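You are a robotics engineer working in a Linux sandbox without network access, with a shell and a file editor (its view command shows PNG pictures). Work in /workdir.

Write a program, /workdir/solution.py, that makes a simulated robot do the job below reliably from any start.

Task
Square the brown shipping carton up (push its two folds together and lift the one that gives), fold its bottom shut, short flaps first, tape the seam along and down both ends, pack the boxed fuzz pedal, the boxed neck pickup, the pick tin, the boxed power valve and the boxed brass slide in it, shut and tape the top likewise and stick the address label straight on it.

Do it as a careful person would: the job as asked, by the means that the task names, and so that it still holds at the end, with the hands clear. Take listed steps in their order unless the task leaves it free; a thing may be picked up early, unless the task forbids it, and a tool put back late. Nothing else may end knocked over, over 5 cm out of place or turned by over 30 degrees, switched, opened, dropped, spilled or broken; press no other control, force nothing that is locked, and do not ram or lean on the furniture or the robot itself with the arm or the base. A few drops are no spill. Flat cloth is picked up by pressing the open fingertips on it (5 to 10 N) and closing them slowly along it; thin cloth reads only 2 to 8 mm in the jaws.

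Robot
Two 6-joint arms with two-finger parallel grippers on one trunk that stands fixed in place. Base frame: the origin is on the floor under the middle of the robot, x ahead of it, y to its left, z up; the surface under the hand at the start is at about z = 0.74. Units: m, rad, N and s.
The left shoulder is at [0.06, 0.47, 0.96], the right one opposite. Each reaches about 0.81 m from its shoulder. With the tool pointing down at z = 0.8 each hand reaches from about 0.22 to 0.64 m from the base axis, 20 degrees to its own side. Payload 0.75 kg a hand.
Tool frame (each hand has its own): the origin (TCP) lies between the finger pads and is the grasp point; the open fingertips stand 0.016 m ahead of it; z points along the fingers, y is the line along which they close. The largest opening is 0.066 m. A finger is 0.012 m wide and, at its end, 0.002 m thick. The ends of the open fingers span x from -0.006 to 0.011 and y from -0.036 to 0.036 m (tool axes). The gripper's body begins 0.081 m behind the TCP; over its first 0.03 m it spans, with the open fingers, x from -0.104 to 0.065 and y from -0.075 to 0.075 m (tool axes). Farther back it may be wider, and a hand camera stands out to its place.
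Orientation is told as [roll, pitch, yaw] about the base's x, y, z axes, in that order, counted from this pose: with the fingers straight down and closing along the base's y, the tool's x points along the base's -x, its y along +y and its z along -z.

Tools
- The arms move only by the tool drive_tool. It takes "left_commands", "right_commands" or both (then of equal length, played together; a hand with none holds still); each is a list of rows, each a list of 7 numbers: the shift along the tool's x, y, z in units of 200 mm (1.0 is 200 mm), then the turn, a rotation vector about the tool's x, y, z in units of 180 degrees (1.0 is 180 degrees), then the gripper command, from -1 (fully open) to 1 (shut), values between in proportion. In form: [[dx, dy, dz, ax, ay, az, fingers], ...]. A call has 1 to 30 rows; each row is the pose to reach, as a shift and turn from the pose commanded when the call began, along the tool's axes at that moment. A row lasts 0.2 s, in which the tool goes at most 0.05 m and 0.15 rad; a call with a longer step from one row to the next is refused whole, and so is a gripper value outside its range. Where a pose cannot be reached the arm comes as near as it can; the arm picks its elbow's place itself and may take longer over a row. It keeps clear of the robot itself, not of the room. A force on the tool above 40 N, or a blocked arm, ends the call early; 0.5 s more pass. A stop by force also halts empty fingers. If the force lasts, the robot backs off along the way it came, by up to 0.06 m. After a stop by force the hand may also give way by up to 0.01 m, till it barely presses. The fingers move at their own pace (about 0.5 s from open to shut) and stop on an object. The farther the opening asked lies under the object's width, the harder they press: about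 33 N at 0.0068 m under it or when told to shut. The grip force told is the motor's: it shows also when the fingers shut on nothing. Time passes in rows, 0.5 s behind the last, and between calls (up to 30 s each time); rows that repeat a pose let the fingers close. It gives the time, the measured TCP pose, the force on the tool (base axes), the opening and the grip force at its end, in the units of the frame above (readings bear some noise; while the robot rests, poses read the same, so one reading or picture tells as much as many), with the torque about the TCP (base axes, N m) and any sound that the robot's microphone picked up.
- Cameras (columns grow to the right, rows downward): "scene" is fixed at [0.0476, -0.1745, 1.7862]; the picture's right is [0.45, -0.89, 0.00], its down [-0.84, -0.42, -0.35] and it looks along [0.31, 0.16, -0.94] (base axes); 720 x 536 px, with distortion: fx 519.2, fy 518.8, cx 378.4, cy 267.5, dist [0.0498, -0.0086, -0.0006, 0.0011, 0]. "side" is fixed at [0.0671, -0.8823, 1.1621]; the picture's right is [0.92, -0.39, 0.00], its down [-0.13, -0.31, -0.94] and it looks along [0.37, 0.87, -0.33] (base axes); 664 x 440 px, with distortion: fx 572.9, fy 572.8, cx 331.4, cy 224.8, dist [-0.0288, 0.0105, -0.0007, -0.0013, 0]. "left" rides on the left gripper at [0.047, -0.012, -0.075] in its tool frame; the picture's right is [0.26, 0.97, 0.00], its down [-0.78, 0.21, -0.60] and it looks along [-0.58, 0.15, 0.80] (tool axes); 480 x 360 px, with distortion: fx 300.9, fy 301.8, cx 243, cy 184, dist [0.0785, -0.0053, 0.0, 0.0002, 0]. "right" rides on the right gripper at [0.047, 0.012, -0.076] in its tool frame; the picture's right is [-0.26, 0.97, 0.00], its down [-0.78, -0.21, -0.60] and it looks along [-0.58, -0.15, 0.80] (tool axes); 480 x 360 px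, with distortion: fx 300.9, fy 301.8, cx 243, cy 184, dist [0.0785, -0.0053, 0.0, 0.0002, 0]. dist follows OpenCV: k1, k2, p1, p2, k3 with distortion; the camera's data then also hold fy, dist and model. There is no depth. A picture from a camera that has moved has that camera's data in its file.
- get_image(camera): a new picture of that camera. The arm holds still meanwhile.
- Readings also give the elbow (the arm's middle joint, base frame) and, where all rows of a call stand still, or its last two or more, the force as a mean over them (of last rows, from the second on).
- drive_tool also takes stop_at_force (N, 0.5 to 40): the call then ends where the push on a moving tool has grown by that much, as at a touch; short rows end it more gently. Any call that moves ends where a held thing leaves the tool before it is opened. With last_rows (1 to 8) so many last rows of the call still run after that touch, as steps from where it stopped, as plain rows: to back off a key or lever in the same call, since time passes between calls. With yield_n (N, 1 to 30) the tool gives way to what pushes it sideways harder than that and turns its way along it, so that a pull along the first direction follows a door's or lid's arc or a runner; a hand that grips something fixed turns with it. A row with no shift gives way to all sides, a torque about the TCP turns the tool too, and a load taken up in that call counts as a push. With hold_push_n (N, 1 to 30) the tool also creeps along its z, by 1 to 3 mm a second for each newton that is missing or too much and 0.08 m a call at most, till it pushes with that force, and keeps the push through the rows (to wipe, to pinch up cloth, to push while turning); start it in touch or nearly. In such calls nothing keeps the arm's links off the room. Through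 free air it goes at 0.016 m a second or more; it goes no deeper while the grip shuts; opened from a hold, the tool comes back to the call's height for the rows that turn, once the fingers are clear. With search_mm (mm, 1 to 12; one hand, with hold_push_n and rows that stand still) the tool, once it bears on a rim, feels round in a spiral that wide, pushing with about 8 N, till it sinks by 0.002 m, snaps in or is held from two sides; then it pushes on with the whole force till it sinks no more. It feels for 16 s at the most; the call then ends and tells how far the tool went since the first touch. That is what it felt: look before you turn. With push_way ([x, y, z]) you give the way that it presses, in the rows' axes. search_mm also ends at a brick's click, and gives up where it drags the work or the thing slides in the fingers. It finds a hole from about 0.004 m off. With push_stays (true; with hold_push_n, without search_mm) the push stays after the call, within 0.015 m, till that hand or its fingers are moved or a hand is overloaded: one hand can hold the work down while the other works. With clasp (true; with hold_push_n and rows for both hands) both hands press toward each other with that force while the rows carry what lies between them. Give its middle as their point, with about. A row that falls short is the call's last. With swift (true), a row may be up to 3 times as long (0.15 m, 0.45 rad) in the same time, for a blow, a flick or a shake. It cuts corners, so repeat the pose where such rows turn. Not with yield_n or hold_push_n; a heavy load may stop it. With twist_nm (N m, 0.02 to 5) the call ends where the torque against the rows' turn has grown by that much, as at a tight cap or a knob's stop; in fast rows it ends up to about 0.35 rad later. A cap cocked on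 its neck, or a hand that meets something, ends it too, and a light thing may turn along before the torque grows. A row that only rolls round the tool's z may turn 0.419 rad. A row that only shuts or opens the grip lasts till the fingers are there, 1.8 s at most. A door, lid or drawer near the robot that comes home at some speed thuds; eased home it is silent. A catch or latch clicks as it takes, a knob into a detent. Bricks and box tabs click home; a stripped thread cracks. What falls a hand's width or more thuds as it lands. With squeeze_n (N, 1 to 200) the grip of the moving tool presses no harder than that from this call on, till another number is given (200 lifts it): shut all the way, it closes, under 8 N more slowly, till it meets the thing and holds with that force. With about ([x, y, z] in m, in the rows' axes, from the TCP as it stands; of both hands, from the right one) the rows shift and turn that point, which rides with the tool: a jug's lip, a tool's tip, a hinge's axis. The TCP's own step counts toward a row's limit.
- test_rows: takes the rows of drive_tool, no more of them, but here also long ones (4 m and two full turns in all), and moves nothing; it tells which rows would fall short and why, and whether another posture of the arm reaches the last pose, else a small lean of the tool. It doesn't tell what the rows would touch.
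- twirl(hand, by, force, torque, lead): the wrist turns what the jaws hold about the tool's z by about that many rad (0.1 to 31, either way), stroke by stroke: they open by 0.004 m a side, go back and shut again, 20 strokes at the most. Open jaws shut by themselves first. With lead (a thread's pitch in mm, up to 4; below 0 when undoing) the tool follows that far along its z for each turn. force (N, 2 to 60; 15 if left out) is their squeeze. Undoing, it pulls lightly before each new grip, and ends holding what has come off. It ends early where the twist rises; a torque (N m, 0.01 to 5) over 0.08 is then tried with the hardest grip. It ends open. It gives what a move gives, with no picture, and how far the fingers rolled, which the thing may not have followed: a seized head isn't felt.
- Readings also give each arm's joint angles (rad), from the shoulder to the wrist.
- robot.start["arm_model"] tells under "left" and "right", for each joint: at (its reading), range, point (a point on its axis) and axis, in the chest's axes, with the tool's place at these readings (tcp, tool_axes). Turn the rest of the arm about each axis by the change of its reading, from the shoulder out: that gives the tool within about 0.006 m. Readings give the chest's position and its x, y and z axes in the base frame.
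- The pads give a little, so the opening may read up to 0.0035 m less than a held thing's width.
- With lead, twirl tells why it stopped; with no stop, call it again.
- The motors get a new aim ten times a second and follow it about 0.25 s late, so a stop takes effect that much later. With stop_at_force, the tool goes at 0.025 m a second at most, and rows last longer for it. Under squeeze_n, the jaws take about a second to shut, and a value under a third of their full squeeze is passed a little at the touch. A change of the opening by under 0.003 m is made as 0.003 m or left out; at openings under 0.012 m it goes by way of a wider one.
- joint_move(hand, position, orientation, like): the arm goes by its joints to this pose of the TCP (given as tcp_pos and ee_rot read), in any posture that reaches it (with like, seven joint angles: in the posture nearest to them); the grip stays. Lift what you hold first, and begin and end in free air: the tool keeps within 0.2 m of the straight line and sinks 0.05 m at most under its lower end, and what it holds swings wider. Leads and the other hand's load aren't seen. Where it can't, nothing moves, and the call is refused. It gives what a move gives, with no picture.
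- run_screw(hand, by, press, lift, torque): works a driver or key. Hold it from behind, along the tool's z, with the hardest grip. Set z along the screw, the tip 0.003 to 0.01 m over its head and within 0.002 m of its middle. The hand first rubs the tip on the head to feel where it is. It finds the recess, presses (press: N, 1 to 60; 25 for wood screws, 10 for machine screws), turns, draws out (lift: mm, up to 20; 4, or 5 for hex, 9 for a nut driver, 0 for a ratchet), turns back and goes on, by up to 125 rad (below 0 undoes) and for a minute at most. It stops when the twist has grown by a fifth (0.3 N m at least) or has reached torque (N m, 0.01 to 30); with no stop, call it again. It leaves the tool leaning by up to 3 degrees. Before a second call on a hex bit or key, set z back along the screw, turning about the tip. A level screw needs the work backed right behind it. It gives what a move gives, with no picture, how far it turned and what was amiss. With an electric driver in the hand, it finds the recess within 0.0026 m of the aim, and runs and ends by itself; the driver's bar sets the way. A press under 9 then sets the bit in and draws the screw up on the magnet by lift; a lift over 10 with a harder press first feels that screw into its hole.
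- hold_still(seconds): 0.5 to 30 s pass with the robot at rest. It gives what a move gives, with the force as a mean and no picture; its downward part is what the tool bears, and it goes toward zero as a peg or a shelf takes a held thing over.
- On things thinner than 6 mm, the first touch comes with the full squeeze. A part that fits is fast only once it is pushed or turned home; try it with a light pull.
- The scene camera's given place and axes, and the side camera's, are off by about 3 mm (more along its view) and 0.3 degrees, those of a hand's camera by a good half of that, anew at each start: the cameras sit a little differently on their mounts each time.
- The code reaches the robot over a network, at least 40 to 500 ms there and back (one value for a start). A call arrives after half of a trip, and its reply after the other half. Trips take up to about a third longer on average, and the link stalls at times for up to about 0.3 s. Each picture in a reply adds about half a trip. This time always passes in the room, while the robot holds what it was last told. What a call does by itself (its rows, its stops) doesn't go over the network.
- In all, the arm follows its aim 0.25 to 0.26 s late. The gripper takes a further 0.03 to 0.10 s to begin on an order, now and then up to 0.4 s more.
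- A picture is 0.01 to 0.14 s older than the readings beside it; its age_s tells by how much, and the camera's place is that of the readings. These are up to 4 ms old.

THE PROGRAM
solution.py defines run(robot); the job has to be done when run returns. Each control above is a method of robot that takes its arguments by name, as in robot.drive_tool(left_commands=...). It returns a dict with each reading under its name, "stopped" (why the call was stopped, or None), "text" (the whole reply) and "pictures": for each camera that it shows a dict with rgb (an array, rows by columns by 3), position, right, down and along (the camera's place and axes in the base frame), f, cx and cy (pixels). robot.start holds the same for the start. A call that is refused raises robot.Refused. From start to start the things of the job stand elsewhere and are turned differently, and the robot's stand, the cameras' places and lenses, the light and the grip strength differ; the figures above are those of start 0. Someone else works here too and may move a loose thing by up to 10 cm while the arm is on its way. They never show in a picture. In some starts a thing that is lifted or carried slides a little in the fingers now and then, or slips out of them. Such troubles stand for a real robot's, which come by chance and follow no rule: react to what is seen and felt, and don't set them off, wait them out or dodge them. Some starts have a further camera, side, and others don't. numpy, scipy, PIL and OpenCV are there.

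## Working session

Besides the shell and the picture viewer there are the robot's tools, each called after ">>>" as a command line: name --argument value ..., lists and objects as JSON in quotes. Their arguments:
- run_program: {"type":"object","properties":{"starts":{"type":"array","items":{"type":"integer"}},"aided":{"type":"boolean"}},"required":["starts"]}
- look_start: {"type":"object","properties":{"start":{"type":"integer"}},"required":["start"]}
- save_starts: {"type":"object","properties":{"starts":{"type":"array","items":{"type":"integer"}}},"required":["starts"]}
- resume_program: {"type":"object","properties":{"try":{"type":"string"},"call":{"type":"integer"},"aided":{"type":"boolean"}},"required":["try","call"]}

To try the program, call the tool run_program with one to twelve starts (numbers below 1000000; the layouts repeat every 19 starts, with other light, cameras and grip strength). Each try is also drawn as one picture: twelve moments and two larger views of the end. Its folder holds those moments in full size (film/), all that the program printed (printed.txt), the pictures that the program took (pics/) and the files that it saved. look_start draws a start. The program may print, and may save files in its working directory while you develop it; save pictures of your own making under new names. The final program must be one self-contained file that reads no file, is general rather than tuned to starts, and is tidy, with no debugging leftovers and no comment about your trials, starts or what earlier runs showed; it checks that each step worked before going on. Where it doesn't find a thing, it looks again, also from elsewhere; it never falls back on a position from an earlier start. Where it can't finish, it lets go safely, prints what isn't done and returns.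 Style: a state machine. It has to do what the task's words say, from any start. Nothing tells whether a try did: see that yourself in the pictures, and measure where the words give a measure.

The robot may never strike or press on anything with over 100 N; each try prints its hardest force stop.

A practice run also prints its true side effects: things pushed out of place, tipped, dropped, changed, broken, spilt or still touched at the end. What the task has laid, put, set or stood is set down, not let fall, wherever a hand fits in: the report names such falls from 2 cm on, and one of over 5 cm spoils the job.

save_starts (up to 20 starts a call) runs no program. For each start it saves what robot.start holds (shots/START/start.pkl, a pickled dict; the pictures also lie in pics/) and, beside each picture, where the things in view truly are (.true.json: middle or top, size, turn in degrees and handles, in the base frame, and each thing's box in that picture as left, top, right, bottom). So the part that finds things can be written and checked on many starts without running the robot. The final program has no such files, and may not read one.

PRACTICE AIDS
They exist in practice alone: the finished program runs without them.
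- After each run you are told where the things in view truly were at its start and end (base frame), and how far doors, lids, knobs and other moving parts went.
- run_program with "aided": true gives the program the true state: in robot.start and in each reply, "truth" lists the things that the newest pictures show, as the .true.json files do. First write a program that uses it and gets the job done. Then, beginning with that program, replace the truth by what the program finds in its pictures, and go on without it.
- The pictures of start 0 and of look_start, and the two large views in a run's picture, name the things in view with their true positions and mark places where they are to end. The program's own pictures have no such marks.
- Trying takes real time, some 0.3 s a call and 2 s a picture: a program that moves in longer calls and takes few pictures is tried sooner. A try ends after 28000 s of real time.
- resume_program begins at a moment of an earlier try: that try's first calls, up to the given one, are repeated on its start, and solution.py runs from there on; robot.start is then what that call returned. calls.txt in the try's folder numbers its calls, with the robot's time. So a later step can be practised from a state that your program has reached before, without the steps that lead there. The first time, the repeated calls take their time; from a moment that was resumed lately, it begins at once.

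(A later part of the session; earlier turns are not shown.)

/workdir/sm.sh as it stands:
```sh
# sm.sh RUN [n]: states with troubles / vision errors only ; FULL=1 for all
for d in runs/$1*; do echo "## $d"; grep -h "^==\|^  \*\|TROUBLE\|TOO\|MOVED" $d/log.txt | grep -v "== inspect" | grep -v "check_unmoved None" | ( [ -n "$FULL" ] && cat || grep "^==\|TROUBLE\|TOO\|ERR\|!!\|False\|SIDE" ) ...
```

>>> run_program --starts '[62,63,64,65,66,67,68,69]' --aided true

```text
start 62: the program ran to its end; ended at 1296 s after 700 calls; force stops 0; side effects: none; picture: runs/112_start62/film.png
truly, at the start (base frame, m): brown shipping carton middle [0.344, 0.115, 0.742], turned -74.0 degrees; boxed fuzz pedal middle [0.415, 0.407, 0.768], turned -88.0 degrees; brown shipping carton inside top [0.301, 0.103, 0.813], turned -74.0 degrees; boxed neck pickup middle [0.332, 0.412, 0.759], turned -93.0 degrees; pick tin middle [0.25, 0.422, 0.754], turned -85.0 degrees; boxed power valve middle [0.395, 0.309, 0.762], turned 1.0 degrees; boxed brass slide middle [0.265, 0.32, 0.759], turned -4.0 degrees; address label middle [0.262, -0.35, 0.815], turned -90.0 degrees; brown shipping carton back bottom flap middle [0.298, -0.043, 0.751], turned to 0.0 degrees (shut 90.0, open 0.0); brown shipping carton back wall middle [0.381, -0.02, 0.751], turned to 178.0 degrees (shut 90.0, open 0.0); brown shipping carton front bottom flap middle [0.26, 0.091, 0.742], turned to 0.0 degrees (shut 90.0, open 0.0); brown shipping carton left bottom flap middle [0.256, 0.121, 0.748], turned to 0.0 degrees (shut 90.0, open 0.0); brown shipping carton left wall middle [0.335, 0.144, 0.748], turned to 2.0 degrees (shut 90.0, open 0.0); brown shipping carton back top flap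 middle [0.464, 0.003, 0.751], turned to 0.0 degrees (shut 90.0, open 0.0); order tray middle [0.33, 0.372, 0.746], turned -90.0 degrees; brown shipping carton front top flap middle [0.427, 0.138, 0.742], turned to 0.0 degrees (shut 90.0, open 0.0)
truly, at the end (base frame, m): brown shipping carton middle [0.419, 0.063, 0.792], turned -28.0 degrees; address label middle [0.262, -0.35, 0.815], turned -90.0 degrees; label feeder middle [0.3, -0.35, 0.777], turned -90.0 degrees; order tray middle [0.329, 0.372, 0.746], turned -90.0 degrees; red tape gun middle [0.362, -0.204, 0.769], turned 2.0 degrees; blue tour t-shirt middle [0.541, -0.487, 0.786], its own corners (two of the hem, then the upper outer ends) [[0.584, -0.388, 0.742], [0.565, -0.42, 0.741], [0.501, -0.39, 0.771], [0.515, -0.391, 0.744]], the middle of its top edge [0.52, -0.545, 0.819], 12% lying open; patch plug middle [0.448, 0.516, 0.75], turned -90.0 degrees; patch plug middle [0.448, 0.556, 0.75], turned -90.0 degrees
truly, parts that move: brown shipping carton back bottom flap turns from 90 (shut) to 0 (open) degrees: 0 at the start, 0 to 90.4 on the way, 90 at the end; brown shipping carton back wall turns from 90 (shut) to 0 (open) degrees: 178 at the start, 45 to 178 on the way, 92.7 at the end; brown shipping carton front bottom flap turns from 90 (shut) to 0 (open) degrees: 0 at the start, 0 to 90.3 on the way, 90 at the end; brown shipping carton left bottom flap turns from 90 (shut) to 0 (open) degrees: 0 at the start, 0 to 102.2 on the way, 89.7 at the end; brown shipping carton left wall turns from 90 (shut) to 0 (open) degrees: 2 at the start, 2 to 135 on the way, 87.3 at the end; brown shipping carton back top flap turns from 90 (shut) to 0 (open) degrees: 0 at the start, -68.7 to 90.3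 on the way, 90.3 at the end; brown shipping carton front top flap turns from 90 (shut) to 0 (open) degrees: 0 at the start, -72.3 to 90.5 on the way, 90.3 at the end; brown shipping carton left top flap turns from 90 (shut) to 0 (open) degrees: 0 at the start, 0 to 103.9 on the way, 89.9 at the end
TROUBLE right hand out of reach, approached as far as the arm can [('take_label', 1843), ('line', 382)]
  @ 599  backB=90 backT=90 backW=93 frontB=90 frontT=90 leftT=90 leftW=87 rightT=90 rightW=87 | [0.419, 0.063, 0.792] -28.0 90
TROUBLE right hand out of reach, approached as far as the arm can [('take_label', 1843), ('line', 382)]
  @ 616  backT=90 backW=93 frontB=90 frontT=90 leftT=90 leftW=87 rightT=90 rightW=87 | [0.419, 0.063, 0.792] -28.0 90
TROUBLE right hand out of reach, approached as far as the arm can [('take_label', 1843), ('line', 382)]
  @ 633  backB=90 backT=90 backW=93 frontB=90 frontT=90 leftT=90 leftW=87 rightT=90 rightW=87 | [0.419, 0.063, 0.792] -28.0 90
TROUBLE right hand out of reach, approached as far as the arm can [('take_label', 1843), ('line', 382)]
  @ 650  backB=90 backT=90 backW=93 frontB=90 frontT=90 leftT=90 leftW=87 rightT=90 rightW=87 | [0.419, 0.063, 0.792] -28.0 90
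TROUBLE right hand out of reach, approached as far as the arm can [('take_label', 1843), ('line', 382)]
  @ 667  backT=90 backW=93 frontB=90 frontT=90 leftT=90 leftW=87 rightT=90 rightW=87 | [0.419, 0.063, 0.792] -28.0 90
TROUBLE right hand out of reach, approached as far as the arm can [('take_label', 1843), ('line', 382)]
  @ 684  backB=90 backT=90 backW=93 frontB=90 frontT=90 leftT=90 leftW=87 rightT=90 rightW=87 | [0.419, 0.063, 0.792] -28.0 90
TOO OFTEN see_to_label
Not done: sticking the label on straight.

start 63: the program ran to its end; ended at 1050 s after 641 calls; force stops 0; side effects: none; picture: runs/112_start63/film.png
truly, at the start (base frame, m): brown shipping carton middle [0.343, 0.119, 0.742], turned -116.0 degrees; boxed fuzz pedal middle [0.415, 0.407, 0.768], turned -88.0 degrees; brown shipping carton inside top [0.303, 0.139, 0.813], turned -116.0 degrees; boxed neck pickup middle [0.332, 0.412, 0.759], turned -93.0 degrees; pick tin middle [0.25, 0.422, 0.754], turned -85.0 degrees; boxed power valve middle [0.395, 0.309, 0.762], turned 1.0 degrees; boxed brass slide middle [0.265, 0.32, 0.759], turned -4.0 degrees; address label middle [0.262, -0.35, 0.815], turned -90.0 degrees; brown shipping carton back wall middle [0.282, -0.006, 0.751], turned to 178.0 degrees (shut 90.0, open 0.0); brown shipping carton back top flap middle [0.359, -0.044, 0.751], turned to 0.0 degrees (shut 90.0, open 0.0); brown shipping carton back bottom flap middle [0.204, 0.031, 0.751], turned to 0.0 degrees (shut 90.0, open 0.0); brown shipping carton left wall middle [0.356, 0.146, 0.748], turned to 2.0 degrees (shut 90.0, open 0.0); brown shipping carton front top flap middle [0.42, 0.081, 0.742], turned to 0.0 degrees (shut 90.0, open 0.0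); brown shipping carton front bottom flap middle [0.265, 0.157, 0.742], turned to 0.0 degrees (shut 90.0, open 0.0); brown shipping carton left top flap middle [0.43, 0.11, 0.748], turned to 0.0 degrees (shut 90.0, open 0.0); brown shipping carton left bottom flap middle [0.282, 0.182, 0.748], turned to 0.0 degrees (shut 90.0, open 0.0)
truly, at the end (base frame, m): brown shipping carton middle [0.416, 0.059, 0.792], turned -27.0 degrees; boxed fuzz pedal middle [0.378, 0.026, 0.771], turned -24.0 degrees; brown shipping carton inside top [0.383, -0.005, 0.748], turned -27.0 degrees; boxed neck pickup middle [0.335, -0.016, 0.762], turned -28.0 degrees; pick tin middle [0.375, 0.028, 0.805], turned -27.0 degrees; boxed power valve middle [0.338, -0.017, 0.795], turned -27.0 degrees; boxed brass slide middle [0.419, -0.053, 0.762], turned 153.0 degrees; address label middle [0.372, -0.039, 0.845], turned -116.0 degrees; label feeder middle [0.3, -0.35, 0.777], turned -90.0 degrees; red tape gun middle [0.359, -0.214, 0.769], turned -2.0 degrees; brown shipping carton back top flap middle [0.371, -0.04, 0.843], turned to 90.3 degrees (shut 90.0, open 0.0); brown shipping carton front top flap middle [0.4, 0.027, 0.843], turned to 90.2 degrees (shut 90.0, open 0.0); brown shipping carton left top flap middle [0.327, 0.025, 0.839], turned to 89.9 degrees (shut 90.0, open 0.0); brown shipping carton right top flap middle [0.444, -0.038, 0.839], turned to 89.9 degrees (shut 90.0, open 0.0); brown shipping carton back wall middle [0.355, -0.072, 0.792], turned to 92.3 degrees (shut 90.0, open 0.0); order tray middle [0.323, 0.374, 0.746], turned -90.0 degrees
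truly, parts that move: brown shipping carton back wall turns from 90 (shut) to 0 (open) degrees: 178 at the start, 45 to 178 on the way, 92.3 at the end; brown shipping carton back top flap turns from 90 (shut) to 0 (open) degrees: 0 at the start, -71.2 to 90.3 on the way, 90.3 at the end; brown shipping carton back bottom flap turns from 90 (shut) to 0 (open) degrees: 0 at the start, 0 to 90.5 on the way, 90 at the end; brown shipping carton left wall turns from 90 (shut) to 0 (open) degrees: 2 at the start, 2 to 103.2 on the way, 87.7 at the end; brown shipping carton front top flap turns from 90 (shut) to 0 (open) degrees: 0 at the start, -77.7 to 90.6 on the way, 90.2 at the end; brown shipping carton front bottom flap turns from 90 (shut) to 0 (open) degrees: 0 at the start, 0 to 90.3 on the way, 90 at the end; brown shipping carton left top flap turns from 90 (shut) to 0 (open) degrees: 0 at the start, 0 to 101.5 on the way, 89.9 at the end; brown shipping carton left bottom flap turns from 90 (shut) to 0 (open) degrees: 0 at the start, 0 to 105 on the way, 89.7 at the end
The carton is packed, taped and labelled.

start 64: the program ran to its end; ended at 918 s after 633 calls; force stops 0; side effects: none; picture: runs/112_start64/film.png
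truly, at the start (base frame, m): brown shipping carton middle [0.429, 0.022, 0.742], turned -90.0 degrees; boxed fuzz pedal middle [0.515, 0.307, 0.768], turned -88.0 degrees; brown shipping carton inside top [0.384, 0.022, 0.813], turned -90.0 degrees; boxed neck pickup middle [0.432, 0.312, 0.759], turned -93.0 degrees; pick tin middle [0.35, 0.322, 0.754], turned -85.0 degrees; boxed power valve middle [0.495, 0.209, 0.762], turned 1.0 degrees; boxed brass slide middle [0.365, 0.22, 0.759], turned -4.0 degrees; address label middle [0.362, -0.45, 0.815], turned -90.0 degrees; order tray middle [0.43, 0.272, 0.746], turned -90.0 degrees; brown shipping carton back bottom flap middle [0.344, -0.118, 0.751], turned to 0.0 degrees (shut 90.0, open 0.0); brown shipping carton back wall middle [0.43, -0.118, 0.751], turned to 178.0 degrees (shut 90.0, open 0.0); brown shipping carton right bottom flap middle [0.348, -0.148, 0.744], turned to -0.0 degrees (shut 90.0, open 0.0); brown shipping carton front bottom flap middle [0.343, 0.022, 0.742], turned to 0.0 degrees (shut 90.0, open 0.0); brown shipping carton left bottom flap middle [0.346, 0.052, 0.748], turned to 0.0 degrees (shut 90.0, open 0.0); patch plug middle [0.548, 0.416, 0.75], turned -90.0 degrees; brown shipping carton right wall middle [0.43, -0.148, 0.744], turned to 2.0 degrees (shut 90.0, open 0.0)
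truly, at the end (base frame, m): brown shipping carton middle [0.417, 0.066, 0.792], turned -29.0 degrees; boxed fuzz pedal middle [0.379, 0.035, 0.771], turned -28.0 degrees; brown shipping carton inside top [0.381, 0.004, 0.748], turned -29.0 degrees; boxed neck pickup middle [0.337, -0.005, 0.762], turned -30.0 degrees; pick tin middle [0.376, 0.036, 0.805], turned -29.0 degrees; boxed power valve middle [0.335, -0.003, 0.795], turned -29.0 degrees; boxed brass slide middle [0.416, -0.049, 0.762], turned 151.0 degrees; address label middle [0.368, -0.029, 0.845], turned -117.0 degrees; brown shipping carton back top flap middle [0.369, -0.031, 0.843], turned to 90.3 degrees (shut 90.0, open 0.0); brown shipping carton front top flap middle [0.399, 0.035, 0.843], turned to 90.2 degrees (shut 90.0, open 0.0); brown shipping carton left top flap middle [0.327, 0.036, 0.839], turned to 89.9 degrees (shut 90.0, open 0.0); red tape gun middle [0.447, -0.304, 0.769], turned 3.0 degrees; brown shipping carton right top flap middle [0.441, -0.032, 0.839], turned to 89.9 degrees (shut 90.0, open 0.0); order tray middle [0.429, 0.271, 0.746], turned -90.0 degrees; brown shipping carton back wall middle [0.352, -0.062, 0.792], turned to 92.7 degrees (shut 90.0, open 0.0); label feeder middle [0.4, -0.45, 0.777], turned -90.0 degrees
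truly, parts that move: brown shipping carton back bottom flap turns from 90 (shut) to 0 (open) degrees: 0 at the start, 0 to 90.5 on the way, 90 at the end; brown shipping carton back wall turns from 90 (shut) to 0 (open) degrees: 178 at the start, 45 to 178 on the way, 92.7 at the end; brown shipping carton right bottom flap turns from 90 (shut) to 0 (open) degrees: -0 at the start, -0 to 107.9 on the way, 89.7 at the end; brown shipping carton front bottom flap turns from 90 (shut) to 0 (open) degrees: 0 at the start, 0 to 90.3 on the way, 90 at the end; brown shipping carton left bottom flap turns from 90 (shut) to 0 (open) degrees: 0 at the start, 0 to 101.7 on the way, 89.7 at the end; brown shipping carton right wall turns from 90 (shut) to 0 (open) degrees: 2 at the start, 2 to 135 on the way, 87.3 at the end; brown shipping carton right top flap turns from 90 (shut) to 0 (open) degrees: -0 at the start, -0 to 103.7 on the way, 89.9 at the end; brown shipping carton back top flap turns from 90 (shut) to 0 (open) degrees: 0 at the start, -73.3 to 90.3 on the way, 90.3 at the end
The carton is packed, taped and labelled.

start 65: the program ran to its end; ended at 1012 s after 623 calls; force stops 0; side effects: none; picture: runs/112_start65/film.png
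truly, at the start (base frame, m): brown shipping carton middle [0.403, 0.162, 0.742], turned -70.0 degrees; boxed fuzz pedal middle [0.515, 0.457, 0.768], turned -88.0 degrees; brown shipping carton inside top [0.361, 0.147, 0.813], turned -70.0 degrees; boxed neck pickup middle [0.432, 0.462, 0.759], turned -93.0 degrees; pick tin middle [0.35, 0.472, 0.754], turned -85.0 degrees; boxed power valve middle [0.495, 0.359, 0.762], turned 1.0 degrees; boxed brass slide middle [0.365, 0.37, 0.759], turned -4.0 degrees; address label middle [0.362, -0.3, 0.815], turned -90.0 degrees; brown shipping carton back bottom flap middle [0.368, 0.001, 0.751], turned to 0.0 degrees (shut 90.0, open 0.0); brown shipping carton front bottom flap middle [0.322, 0.133, 0.742], turned to 0.0 degrees (shut 90.0, open 0.0); brown shipping carton left bottom flap middle [0.315, 0.163, 0.748], turned to 0.0 degrees (shut 90.0, open 0.0); brown shipping carton back wall middle [0.45, 0.03, 0.751], turned to 178.0 degrees (shut 90.0, open 0.0); brown shipping carton left wall middle [0.393, 0.19, 0.748], turned to 2.0 degrees (shut 90.0, open 0.0); red tape gun middle [0.43, -0.147, 0.769], turned 6.0 degrees; brown shipping carton back top flap middle [0.531, 0.059, 0.751], turned to 0.0 degrees (shut 90.0, open 0.0); brown shipping carton front top flap middle [0.484, 0.191, 0.742], turned to 0.0 degrees (shut 90.0, open 0.0)
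truly, at the end (base frame, m): brown shipping carton middle [0.415, 0.109, 0.792], turned -28.0 degrees; boxed fuzz pedal middle [0.377, 0.079, 0.771], turned -26.0 degrees; brown shipping carton inside top [0.381, 0.046, 0.748], turned -28.0 degrees; boxed neck pickup middle [0.335, 0.035, 0.762], turned 152.0 degrees; pick tin middle [0.374, 0.077, 0.805], turned -28.0 degrees; boxed power valve middle [0.337, 0.031, 0.795], turned -27.0 degrees; boxed brass slide middle [0.415, 0.002, 0.762], turned 153.0 degrees; address label middle [0.369, 0.013, 0.845], turned -118.0 degrees; label feeder middle [0.4, -0.3, 0.777], turned -90.0 degrees; brown shipping carton back top flap middle [0.37, 0.011, 0.843], turned to 90.3 degrees (shut 90.0, open 0.0); brown shipping carton front top flap middle [0.398, 0.078, 0.843], turned to 90.2 degrees (shut 90.0, open 0.0); brown shipping carton left top flap middle [0.326, 0.077, 0.839], turned to 89.9 degrees (shut 90.0, open 0.0); red tape gun middle [0.438, -0.147, 0.769], turned 3.0 degrees; brown shipping carton right top flap middle [0.442, 0.012, 0.839], turned to 89.9 degrees (shut 90.0, open 0.0); brown shipping carton back wall middle [0.353, -0.021, 0.792], turned to 92.7 degrees (shut 90.0, open 0.0); brown shipping carton left wall middle [0.294, 0.092, 0.792], turned to 87.3 degrees (shut 90.0, open 0.0)
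truly, parts that move: brown shipping carton back bottom flap turns from 90 (shut) to 0 (open) degrees: 0 at the start, 0 to 90.6 on the way, 90 at the end; brown shipping carton front bottom flap turns from 90 (shut) to 0 (open) degrees: 0 at the start, 0 to 90.3 on the way, 90 at the end; brown shipping carton left bottom flap turns from 90 (shut) to 0 (open) degrees: 0 at the start, 0 to 106.1 on the way, 89.7 at the end; brown shipping carton back wall turns from 90 (shut) to 0 (open) degrees: 178 at the start, 45 to 178 on the way, 92.7 at the end; brown shipping carton left wall turns from 90 (shut) to 0 (open) degrees: 2 at the start, 2 to 135 on the way, 87.3 at the end; brown shipping carton back top flap turns from 90 (shut) to 0 (open) degrees: 0 at the start, -68.4 to 90.3 on the way, 90.3 at the end; brown shipping carton front top flap turns from 90 (shut) to 0 (open) degrees: 0 at the start, -75.9 to 90.7 on the way, 90.2 at the end; brown shipping carton left top flap turns from 90 (shut) to 0 (open) degrees: 0 at the start, 0 to 103 on the way, 89.9 at the end
The carton is packed, taped and labelled.

start 66: the program ran to its end; ended at 854 s after 541 calls; force stops 0; side effects: none; picture: runs/112_start66/film.png
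truly, at the start (base frame, m): brown shipping carton middle [0.328, -0.01, 0.742], turned -79.0 degrees; boxed fuzz pedal middle [0.415, 0.307, 0.768], turned -88.0 degrees; brown shipping carton inside top [0.284, -0.019, 0.813], turned -79.0 degrees; boxed neck pickup middle [0.332, 0.312, 0.759], turned -93.0 degrees; pick tin middle [0.25, 0.322, 0.754], turned -85.0 degrees; boxed power valve middle [0.395, 0.209, 0.762], turned 1.0 degrees; boxed brass slide middle [0.265, 0.22, 0.759], turned -4.0 degrees; address label middle [0.262, -0.45, 0.815], turned -90.0 degrees; patch plug middle [0.448, 0.416, 0.75], turned -90.0 degrees; patch plug middle [0.448, 0.456, 0.75], turned -90.0 degrees; brown shipping carton left bottom flap middle [0.241, 0.003, 0.748], turned to 0.0 degrees (shut 90.0, open 0.0); brown shipping carton front bottom flap middle [0.243, -0.027, 0.742], turned to 0.0 degrees (shut 90.0, open 0.0); brown shipping carton left wall middle [0.322, 0.019, 0.748], turned to 2.0 degrees (shut 90.0, open 0.0); brown shipping carton back bottom flap middle [0.271, -0.164, 0.751], turned to 0.0 degrees (shut 90.0, open 0.0); patch plug middle [0.448, 0.488, 0.75], turned -90.0 degrees; brown shipping carton back wall middle [0.355, -0.147, 0.751], turned to 178.0 degrees (shut 90.0, open 0.0)
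truly, at the end (base frame, m): brown shipping carton middle [0.42, 0.008, 0.792], turned -96.0 degrees; boxed fuzz pedal middle [0.377, 0.034, 0.771], turned -92.0 degrees; brown shipping carton inside top [0.349, 0.016, 0.748], turned -96.0 degrees; boxed neck pickup middle [0.324, 0.054, 0.762], turned -96.0 degrees; pick tin middle [0.21, 0.234, 0.754], turned -84.0 degrees; boxed power valve middle [0.326, 0.055, 0.795], turned -95.0 degrees; boxed brass slide middle [0.318, -0.033, 0.762], turned 85.0 degrees; address label middle [0.262, -0.45, 0.815], turned -90.0 degrees; brown shipping carton left top flap middle [0.359, 0.114, 0.875], turned to 0.0 degrees (shut 90.0, open 0.0); order tray middle [0.306, 0.268, 0.746], turned -89.0 degrees; brown shipping carton back top flap middle [0.258, 0.018, 0.873], turned to -32.6 degrees (shut 90.0, open 0.0); brown shipping carton left wall middle [0.359, 0.114, 0.792], turned to 87.3 degrees (shut 90.0, open 0.0); brown shipping carton right top flap middle [0.339, -0.089, 0.875], turned to 0.0 degrees (shut 90.0, open 0.0); label feeder middle [0.3, -0.45, 0.777], turned -90.0 degrees; patch plug middle [0.448, 0.416, 0.75], turned -90.0 degrees; red tape gun middle [0.379, -0.314, 0.769], turned -1.0 degrees
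truly, parts that move: brown shipping carton left bottom flap turns from 90 (shut) to 0 (open) degrees: 0 at the start, 0 to 102.8 on the way, 89.8 at the end; brown shipping carton front bottom flap turns from 90 (shut) to 0 (open) degrees: 0 at the start, 0 to 90.3 on the way, 90.2 at the end; brown shipping carton left wall turns from 90 (shut) to 0 (open) degrees: 2 at the start, 2 to 135 on the way, 87.3 at the end; brown shipping carton back bottom flap turns from 90 (shut) to 0 (open) degrees: 0 at the start, 0 to 90.3 on the way, 90.2 at the end; brown shipping carton back wall turns from 90 (shut) to 0 (open) degrees: 178 at the start, 45 to 178 on the way, 92.7 at the end; brown shipping carton right bottom flap turns from 90 (shut) to 0 (open) degrees: -0 at the start, -0 to 104.8 on the way, 89.8 at the end; brown shipping carton right wall turns from 90 (shut) to 0 (open) degrees: 2 at the start, 2 to 135 on the way, 87.3 at the end; brown shipping carton right top flap turns from 90 (shut) to 0 (open) degrees: -0 at the start, -0 to -0 on the way, 0 at the end
TROUBLE the tin is not in the grip [('take_good', 1790)]
  @ 409  leftB=90 leftW=87 | [0.42, 0.008, 0.792] -96.0 90
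TROUBLE left hand out of reach, approached as far as the arm can [('take_good', 1783), ('line', 382)]
  @ 430  backB=90 backT=-33 backW=93 leftB=90 leftW=87 | [0.42, 0.008, 0.792] -96.0 90
TROUBLE left hand out of reach, approached as far as the arm can [('take_good', 1783), ('line', 382)]
  @ 451  backB=90 backT=-33 backW=93 leftB=90 leftW=87 | [0.42, 0.008, 0.792] -96.0 90
TROUBLE left hand out of reach, approached as far as the arm can [('take_good', 1783), ('line', 382)]
  @ 472  backB=90 backT=-33 backW=93 leftB=90 leftW=87 | [0.42, 0.008, 0.792] -96.0 90
TROUBLE left hand out of reach, approached as far as the arm can [('take_good', 1783), ('line', 382)]
  @ 493  backB=90 backT=-33 backW=93 leftB=90 leftW=87 | [0.42, 0.008, 0.792] -96.0 90
TROUBLE left hand out of reach, approached as far as the arm can [('take_good', 1783), ('line', 382)]
  @ 514  backB=90 backT=-33 backW=93 leftB=90 leftW=87 | [0.42, 0.008, 0.792] -96.0 90
TROUBLE left hand out of reach, approached as far as the arm can [('take_good', 1783), ('line', 382)]
  @ 535  backB=90 backT=-33 backW=93 leftB=90 leftW=87 | [0.42, 0.008, 0.792] -96.0 90
TOO OFTEN recover
Not done: packing the tin; shutting and taping the top; sticking the label on straight.

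start 67: the program ran to its end; ended at 930 s after 638 calls; force stops 0; side effects: none; picture: runs/112_start67/film.png
truly, at the start (base frame, m): boxed fuzz pedal middle [0.515, 0.407, 0.768], turned -88.0 degrees; brown shipping carton inside top [0.374, 0.097, 0.813], turned -91.0 degrees; boxed neck pickup middle [0.432, 0.412, 0.759], turned -93.0 degrees; pick tin middle [0.35, 0.422, 0.754], turned -85.0 degrees; boxed power valve middle [0.495, 0.309, 0.762], turned 1.0 degrees; boxed brass slide middle [0.365, 0.32, 0.759], turned -4.0 degrees; address label middle [0.362, -0.35, 0.815], turned -90.0 degrees; order tray middle [0.43, 0.372, 0.746], turned -90.0 degrees; patch plug middle [0.548, 0.516, 0.75], turned -90.0 degrees; brown shipping carton back bottom flap middle [0.331, -0.042, 0.751], turned to 0.0 degrees (shut 90.0, open 0.0); patch plug middle [0.548, 0.556, 0.75], turned -90.0 degrees; brown shipping carton right bottom flap middle [0.334, -0.072, 0.744], turned to -0.0 degrees (shut 90.0, open 0.0); patch plug middle [0.548, 0.588, 0.75], turned -90.0 degrees; brown shipping carton back wall middle [0.417, -0.043, 0.751], turned to 178.0 degrees (shut 90.0, open 0.0); brown shipping carton front bottom flap middle [0.332, 0.098, 0.742], turned to 0.0 degrees (shut 90.0, open 0.0); brown shipping carton right wall middle [0.417, -0.073, 0.744], turned to 2.0 degrees (shut 90.0, open 0.0)
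truly, at the end (base frame, m): brown shipping carton middle [0.419, 0.062, 0.792], turned -28.0 degrees; boxed fuzz pedal middle [0.382, 0.031, 0.77], turned -26.0 degrees; brown shipping carton inside top [0.386, -0.002, 0.748], turned -28.0 degrees; boxed neck pickup middle [0.338, -0.011, 0.762], turned -29.0 degrees; pick tin middle [0.377, 0.032, 0.805], turned -28.0 degrees; boxed power valve middle [0.343, -0.013, 0.795], turned -28.0 degrees; boxed brass slide middle [0.423, -0.053, 0.762], turned 150.0 degrees; address label middle [0.372, -0.033, 0.845], turned -116.0 degrees; label feeder middle [0.4, -0.35, 0.777], turned -90.0 degrees; brown shipping carton back top flap middle [0.374, -0.036, 0.843], turned to 90.3 degrees (shut 90.0, open 0.0); brown shipping carton front top flap middle [0.403, 0.03, 0.843], turned to 90.2 degrees (shut 90.0, open 0.0); brown shipping carton left top flap middle [0.331, 0.029, 0.839], turned to 89.9 degrees (shut 90.0, open 0.0); red tape gun middle [0.444, -0.206, 0.769], turned -2.0 degrees; brown shipping carton right top flap middle [0.446, -0.036, 0.839], turned to 89.9 degrees (shut 90.0, open 0.0); brown shipping carton back wall middle [0.357, -0.068, 0.792], turned to 92.6 degrees (shut 90.0, open 0.0); order tray middle [0.43, 0.372, 0.746], turned -90.0 degrees
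truly, parts that move: brown shipping carton back bottom flap turns from 90 (shut) to 0 (open) degrees: 0 at the start, 0 to 90.5 on the way, 90 at the end; brown shipping carton right bottom flap turns from 90 (shut) to 0 (open) degrees: -0 at the start, -0 to 105.9 on the way, 89.7 at the end; brown shipping carton back wall turns from 90 (shut) to 0 (open) degrees: 178 at the start, 45 to 178 on the way, 92.6 at the end; brown shipping carton front bottom flap turns from 90 (shut) to 0 (open) degrees: 0 at the start, 0 to 90.3 on the way, 90 at the end; brown shipping carton right wall turns from 90 (shut) to 0 (open) degrees: 2 at the start, 2 to 135 on the way, 87.4 at the end; brown shipping carton left bottom flap turns from 90 (shut) to 0 (open) degrees: 0 at the start, 0 to 104.5 on the way, 89.7 at the end; brown shipping carton left wall turns from 90 (shut) to 0 (open) degrees: 2 at the start, 2 to 103.4 on the way, 87.4 at the end; brown shipping carton left top flap turns from 90 (shut) to 0 (open) degrees: 0 at the start, 0 to 102.7 on the way, 89.9 at the end
The carton is packed, taped and labelled.

start 68: the program ran to its end; ended at 1066 s after 621 calls; force stops 0; side effects: none; picture: runs/112_start68/film.png
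truly, at the start (base frame, m): brown shipping carton middle [0.384, 0.023, 0.742], turned -85.0 degrees; boxed fuzz pedal middle [0.515, 0.307, 0.768], turned -88.0 degrees; brown shipping carton inside top [0.339, 0.019, 0.813], turned -85.0 degrees; boxed neck pickup middle [0.432, 0.312, 0.759], turned -93.0 degrees; pick tin middle [0.35, 0.322, 0.754], turned -85.0 degrees; boxed power valve middle [0.495, 0.209, 0.762], turned 1.0 degrees; boxed brass slide middle [0.365, 0.22, 0.759], turned -4.0 degrees; address label middle [0.362, -0.45, 0.815], turned -90.0 degrees; brown shipping carton back bottom flap middle [0.309, -0.124, 0.751], turned to 0.0 degrees (shut 90.0, open 0.0); brown shipping carton back wall middle [0.395, -0.117, 0.751], turned to 178.0 degrees (shut 90.0, open 0.0); brown shipping carton right bottom flap middle [0.316, -0.154, 0.744], turned to -0.0 degrees (shut 90.0, open 0.0); brown shipping carton right wall middle [0.398, -0.147, 0.744], turned to 2.0 degrees (shut 90.0, open 0.0); brown shipping carton front bottom flap middle [0.298, 0.016, 0.742], turned to 0.0 degrees (shut 90.0, open 0.0); brown shipping carton back top flap middle [0.481, -0.109, 0.751], turned to 0.0 degrees (shut 90.0, open 0.0); brown shipping carton left bottom flap middle [0.299, 0.046, 0.748], turned to 0.0 degrees (shut 90.0, open 0.0); brown shipping carton left wall middle [0.381, 0.053, 0.748], turned to 2.0 degrees (shut 90.0, open 0.0)
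truly, at the end (base frame, m): brown shipping carton middle [0.415, 0.063, 0.792], turned -28.0 degrees; boxed fuzz pedal middle [0.378, 0.034, 0.77], turned -27.0 degrees; brown shipping carton inside top [0.381, 0.0, 0.748], turned -28.0 degrees; boxed neck pickup middle [0.334, -0.011, 0.762], turned -29.0 degrees; pick tin middle [0.373, 0.033, 0.805], turned -29.0 degrees; boxed power valve middle [0.336, -0.009, 0.795], turned -28.0 degrees; boxed brass slide middle [0.414, -0.05, 0.762], turned 151.0 degrees; address label middle [0.368, -0.034, 0.845], turned -119.0 degrees; brown shipping carton front top flap middle [0.398, 0.031, 0.843], turned to 90.2 degrees (shut 90.0, open 0.0); brown shipping carton back top flap middle [0.369, -0.035, 0.843], turned to 90.2 degrees (shut 90.0, open 0.0); brown shipping carton left top flap middle [0.326, 0.031, 0.839], turned to 89.9 degrees (shut 90.0, open 0.0); order tray middle [0.432, 0.272, 0.746], turned -90.0 degrees; brown shipping carton right top flap middle [0.441, -0.035, 0.839], turned to 89.9 degrees (shut 90.0, open 0.0); brown shipping carton back wall middle [0.352, -0.066, 0.792], turned to 92.7 degrees (shut 90.0, open 0.0); red tape gun middle [0.468, -0.291, 0.769], turned 1.0 degrees; brown shipping carton left wall middle [0.294, 0.046, 0.792], turned to 87.3 degrees (shut 90.0, open 0.0)
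truly, parts that move: brown shipping carton back bottom flap turns from 90 (shut) to 0 (open) degrees: 0 at the start, 0 to 90.4 on the way, 90 at the end; brown shipping carton back wall turns from 90 (shut) to 0 (open) degrees: 178 at the start, 45 to 178 on the way, 92.7 at the end; brown shipping carton right bottom flap turns from 90 (shut) to 0 (open) degrees: -0 at the start, -0 to 105 on the way, 89.7 at the end; brown shipping carton right wall turns from 90 (shut) to 0 (open) degrees: 2 at the start, 2 to 135 on the way, 87.3 at the end; brown shipping carton front bottom flap turns from 90 (shut) to 0 (open) degrees: 0 at the start, 0 to 90.3 on the way, 90 at the end; brown shipping carton back top flap turns from 90 (shut) to 0 (open) degrees: 0 at the start, -67.5 to 90.3 on the way, 90.2 at the end; brown shipping carton left bottom flap turns from 90 (shut) to 0 (open) degrees: 0 at the start, 0 to 101.6 on the way, 89.7 at the end; brown shipping carton left wall turns from 90 (shut) to 0 (open) degrees: 2 at the start, 2 to 102.8 on the way, 87.3 at the end
The carton is packed, taped and labelled.

start 69: the program ran to its end; ended at 1075 s after 617 calls; force stops 0; side effects: none; picture: runs/112_start69/film.png
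truly, at the start (base frame, m): boxed fuzz pedal middle [0.415, 0.307, 0.768], turned -88.0 degrees; brown shipping carton inside top [0.268, -0.003, 0.813], turned -75.0 degrees; boxed neck pickup middle [0.332, 0.312, 0.759], turned -93.0 degrees; pick tin middle [0.25, 0.322, 0.754], turned -85.0 degrees; boxed power valve middle [0.395, 0.209, 0.762], turned 1.0 degrees; boxed brass slide middle [0.265, 0.22, 0.759], turned -4.0 degrees; address label middle [0.262, -0.45, 0.815], turned -90.0 degrees; brown shipping carton back wall middle [0.348, -0.127, 0.751], turned to 178.0 degrees (shut 90.0, open 0.0); brown shipping carton back top flap middle [0.431, -0.105, 0.751], turned to 0.0 degrees (shut 90.0, open 0.0); brown shipping carton left wall middle [0.304, 0.037, 0.748], turned to 2.0 degrees (shut 90.0, open 0.0); brown shipping carton front top flap middle [0.395, 0.03, 0.742], turned to 0.0 degrees (shut 90.0, open 0.0); brown shipping carton right wall middle [0.355, -0.156, 0.744], turned to 2.0 degrees (shut 90.0, open 0.0); brown shipping carton left top flap middle [0.383, 0.059, 0.748], turned to 0.0 degrees (shut 90.0, open 0.0); brown shipping carton back bottom flap middle [0.264, -0.149, 0.751], turned to 0.0 degrees (shut 90.0, open 0.0); brown shipping carton right top flap middle [0.435, -0.135, 0.744], turned to -0.0 degrees (shut 90.0, open 0.0); brown shipping carton front bottom flap middle [0.228, -0.014, 0.742], turned to 0.0 degrees (shut 90.0, open 0.0)
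truly, at the end (base frame, m): brown shipping carton middle [0.417, 0.055, 0.792], turned -28.0 degrees; boxed fuzz pedal middle [0.378, 0.024, 0.77], turned -26.0 degrees; brown shipping carton inside top [0.383, -0.008, 0.748], turned -28.0 degrees; boxed neck pickup middle [0.336, -0.019, 0.762], turned -30.0 degrees; pick tin middle [0.377, 0.022, 0.804], turned -29.0 degrees; boxed power valve middle [0.334, -0.018, 0.795], turned -28.0 degrees; boxed brass slide middle [0.423, -0.062, 0.762], turned 152.0 degrees; address label middle [0.374, -0.043, 0.845], turned -117.0 degrees; red tape gun middle [0.338, -0.304, 0.769], turned 3.0 degrees; brown shipping carton back top flap middle [0.371, -0.043, 0.843], turned to 90.3 degrees (shut 90.0, open 0.0); brown shipping carton front top flap middle [0.4, 0.024, 0.843], turned to 90.2 degrees (shut 90.0, open 0.0); brown shipping carton left top flap middle [0.328, 0.023, 0.839], turned to 90.0 degrees (shut 90.0, open 0.0); order tray middle [0.324, 0.271, 0.746], turned -90.0 degrees; brown shipping carton right top flap middle [0.443, -0.042, 0.839], turned to 90.0 degrees (shut 90.0, open 0.0); brown shipping carton back wall middle [0.354, -0.075, 0.792], turned to 92.6 degrees (shut 90.0, open 0.0); label feeder middle [0.3, -0.45, 0.777], turned -90.0 degrees
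truly, parts that move: brown shipping carton back wall turns from 90 (shut) to 0 (open) degrees: 178 at the start, 45 to 178 on the way, 92.6 at the end; brown shipping carton back top flap turns from 90 (shut) to 0 (open) degrees: 0 at the start, -72.1 to 90.3 on the way, 90.3 at the end; brown shipping carton left wall turns from 90 (shut) to 0 (open) degrees: 2 at the start, 2 to 135 on the way, 87.4 at the end; brown shipping carton front top flap turns from 90 (shut) to 0 (open) degrees: 0 at the start, -76.5 to 90.7 on the way, 90.2 at the end; brown shipping carton right wall turns from 90 (shut) to 0 (open) degrees: 2 at the start, 2 to 135 on the way, 87.4 at the end; brown shipping carton left top flap turns from 90 (shut) to 0 (open) degrees: 0 at the start, 0 to 102.2 on the way, 90 at the end; brown shipping carton back bottom flap turns from 90 (shut) to 0 (open) degrees: 0 at the start, 0 to 90.6 on the way, 90 at the end; brown shipping carton right top flap turns from 90 (shut) to 0 (open) degrees: -0 at the start, -0 to 106.3 on the way, 90 at the end
The carton is packed, taped and labelled.
```

```bash
cd /workdir; bash sm.sh 112 | cut -c1-220 | head -60; sed -n 1780,1792p solution.py; sed -n 1838,1845p solution.py
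```

```text
## runs/112_start62
 survey centre square stand_up FT turn_back check_tape lay_down true_up spread G G G G G FT turn_back check_tape turn_to_tape take_label:TROUBLE right hand out of reach, approached as far as the arm can [take_label, 1843
## runs/112_start63
 survey centre square stand_up FT turn_back check_tape lay_down set_upright spread G G G G G FT turn_back check_tape turn_to_tape LABEL report
## runs/112_start64
 survey centre square stand_up FT turn_back check_tape lay_down set_upright spread G G G G G FT turn_back check_tape turn_to_tape LABEL report
## runs/112_start65
 survey centre centre square stand_up FT turn_back check_tape lay_down set_upright spread G G G G G FT turn_back check_tape turn_to_tape LABEL report
## runs/112_start66
 survey centre square stand_up FT turn_back check_tape lay_down set_upright spread G G G G take_good:TROUBLE the tin is not in the grip [take_good, 1790)] recover take_good: *good !! the tin  q .16: *good !! the tin  q .
## runs/112_start67
 survey centre square stand_up FT turn_back check_tape lay_down set_upright spread G G G G G FT turn_back check_tape turn_to_tape LABEL report
## runs/112_start68
 survey centre square stand_up FT turn_back check_tape lay_down set_upright spread G G G G G FT turn_back check_tape turn_to_tape LABEL report
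## runs/112_start69
 survey centre square stand_up FT turn_back check_tape lay_down set_upright spread G G G G G FT turn_back check_tape turn_to_tape LABEL report
        body.swing(left=arm.peering(good.pose @ grip, good.pose[:3, 3], 0.19))
        good = self.sight.good_close_by(name, good)
        hand = good.pose @ grip
        body.line(left=shifted(hand, Z * 0.03), openings=dict(left=min(OPENING, good.size[1] + 0.018)), free=True)
        body.settle(sides=["left"])
        if body.lower(arm, hand) > 0.007:
            raise Trouble(f"the fingers do not get round the {name}")
        body.fingers(arm, 0, rows=6, squeeze_n=12)
        width, self.heights[name] = sorted(GOODS[name][1:], key=lambda side: abs(side - 0.001 - arm.opening))
        if not -0.007 < arm.opening - width < 0.004:
            raise Trouble(f"the {name} is not in the grip")
        self.load["left"], self.taken_from = self.return_good, hand
        body.line(left=shifted(hand, Z * 0.08), holding=True)
        """Gets a finger under the label's free corner, tips it up, and pinches it off the feeder."""
        body, label = self.body, seek(self.look_for_label)
        beside = shifted(under_label(0, 0.036), -Y * 0.022)
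        body.swing(right=[label @ shifted(beside, Z * 0.13), label @ shifted(beside, Z * 0.05 - Y * 0.04)])
        label = self.sight.label(label, 0.025)
        body.line(right=[label @ shifted(beside, Z * 0.03), label @ beside], speed=0.06, free=True,
                  openings=dict(right=0.036))
        body.settle(sides=["right"])
```

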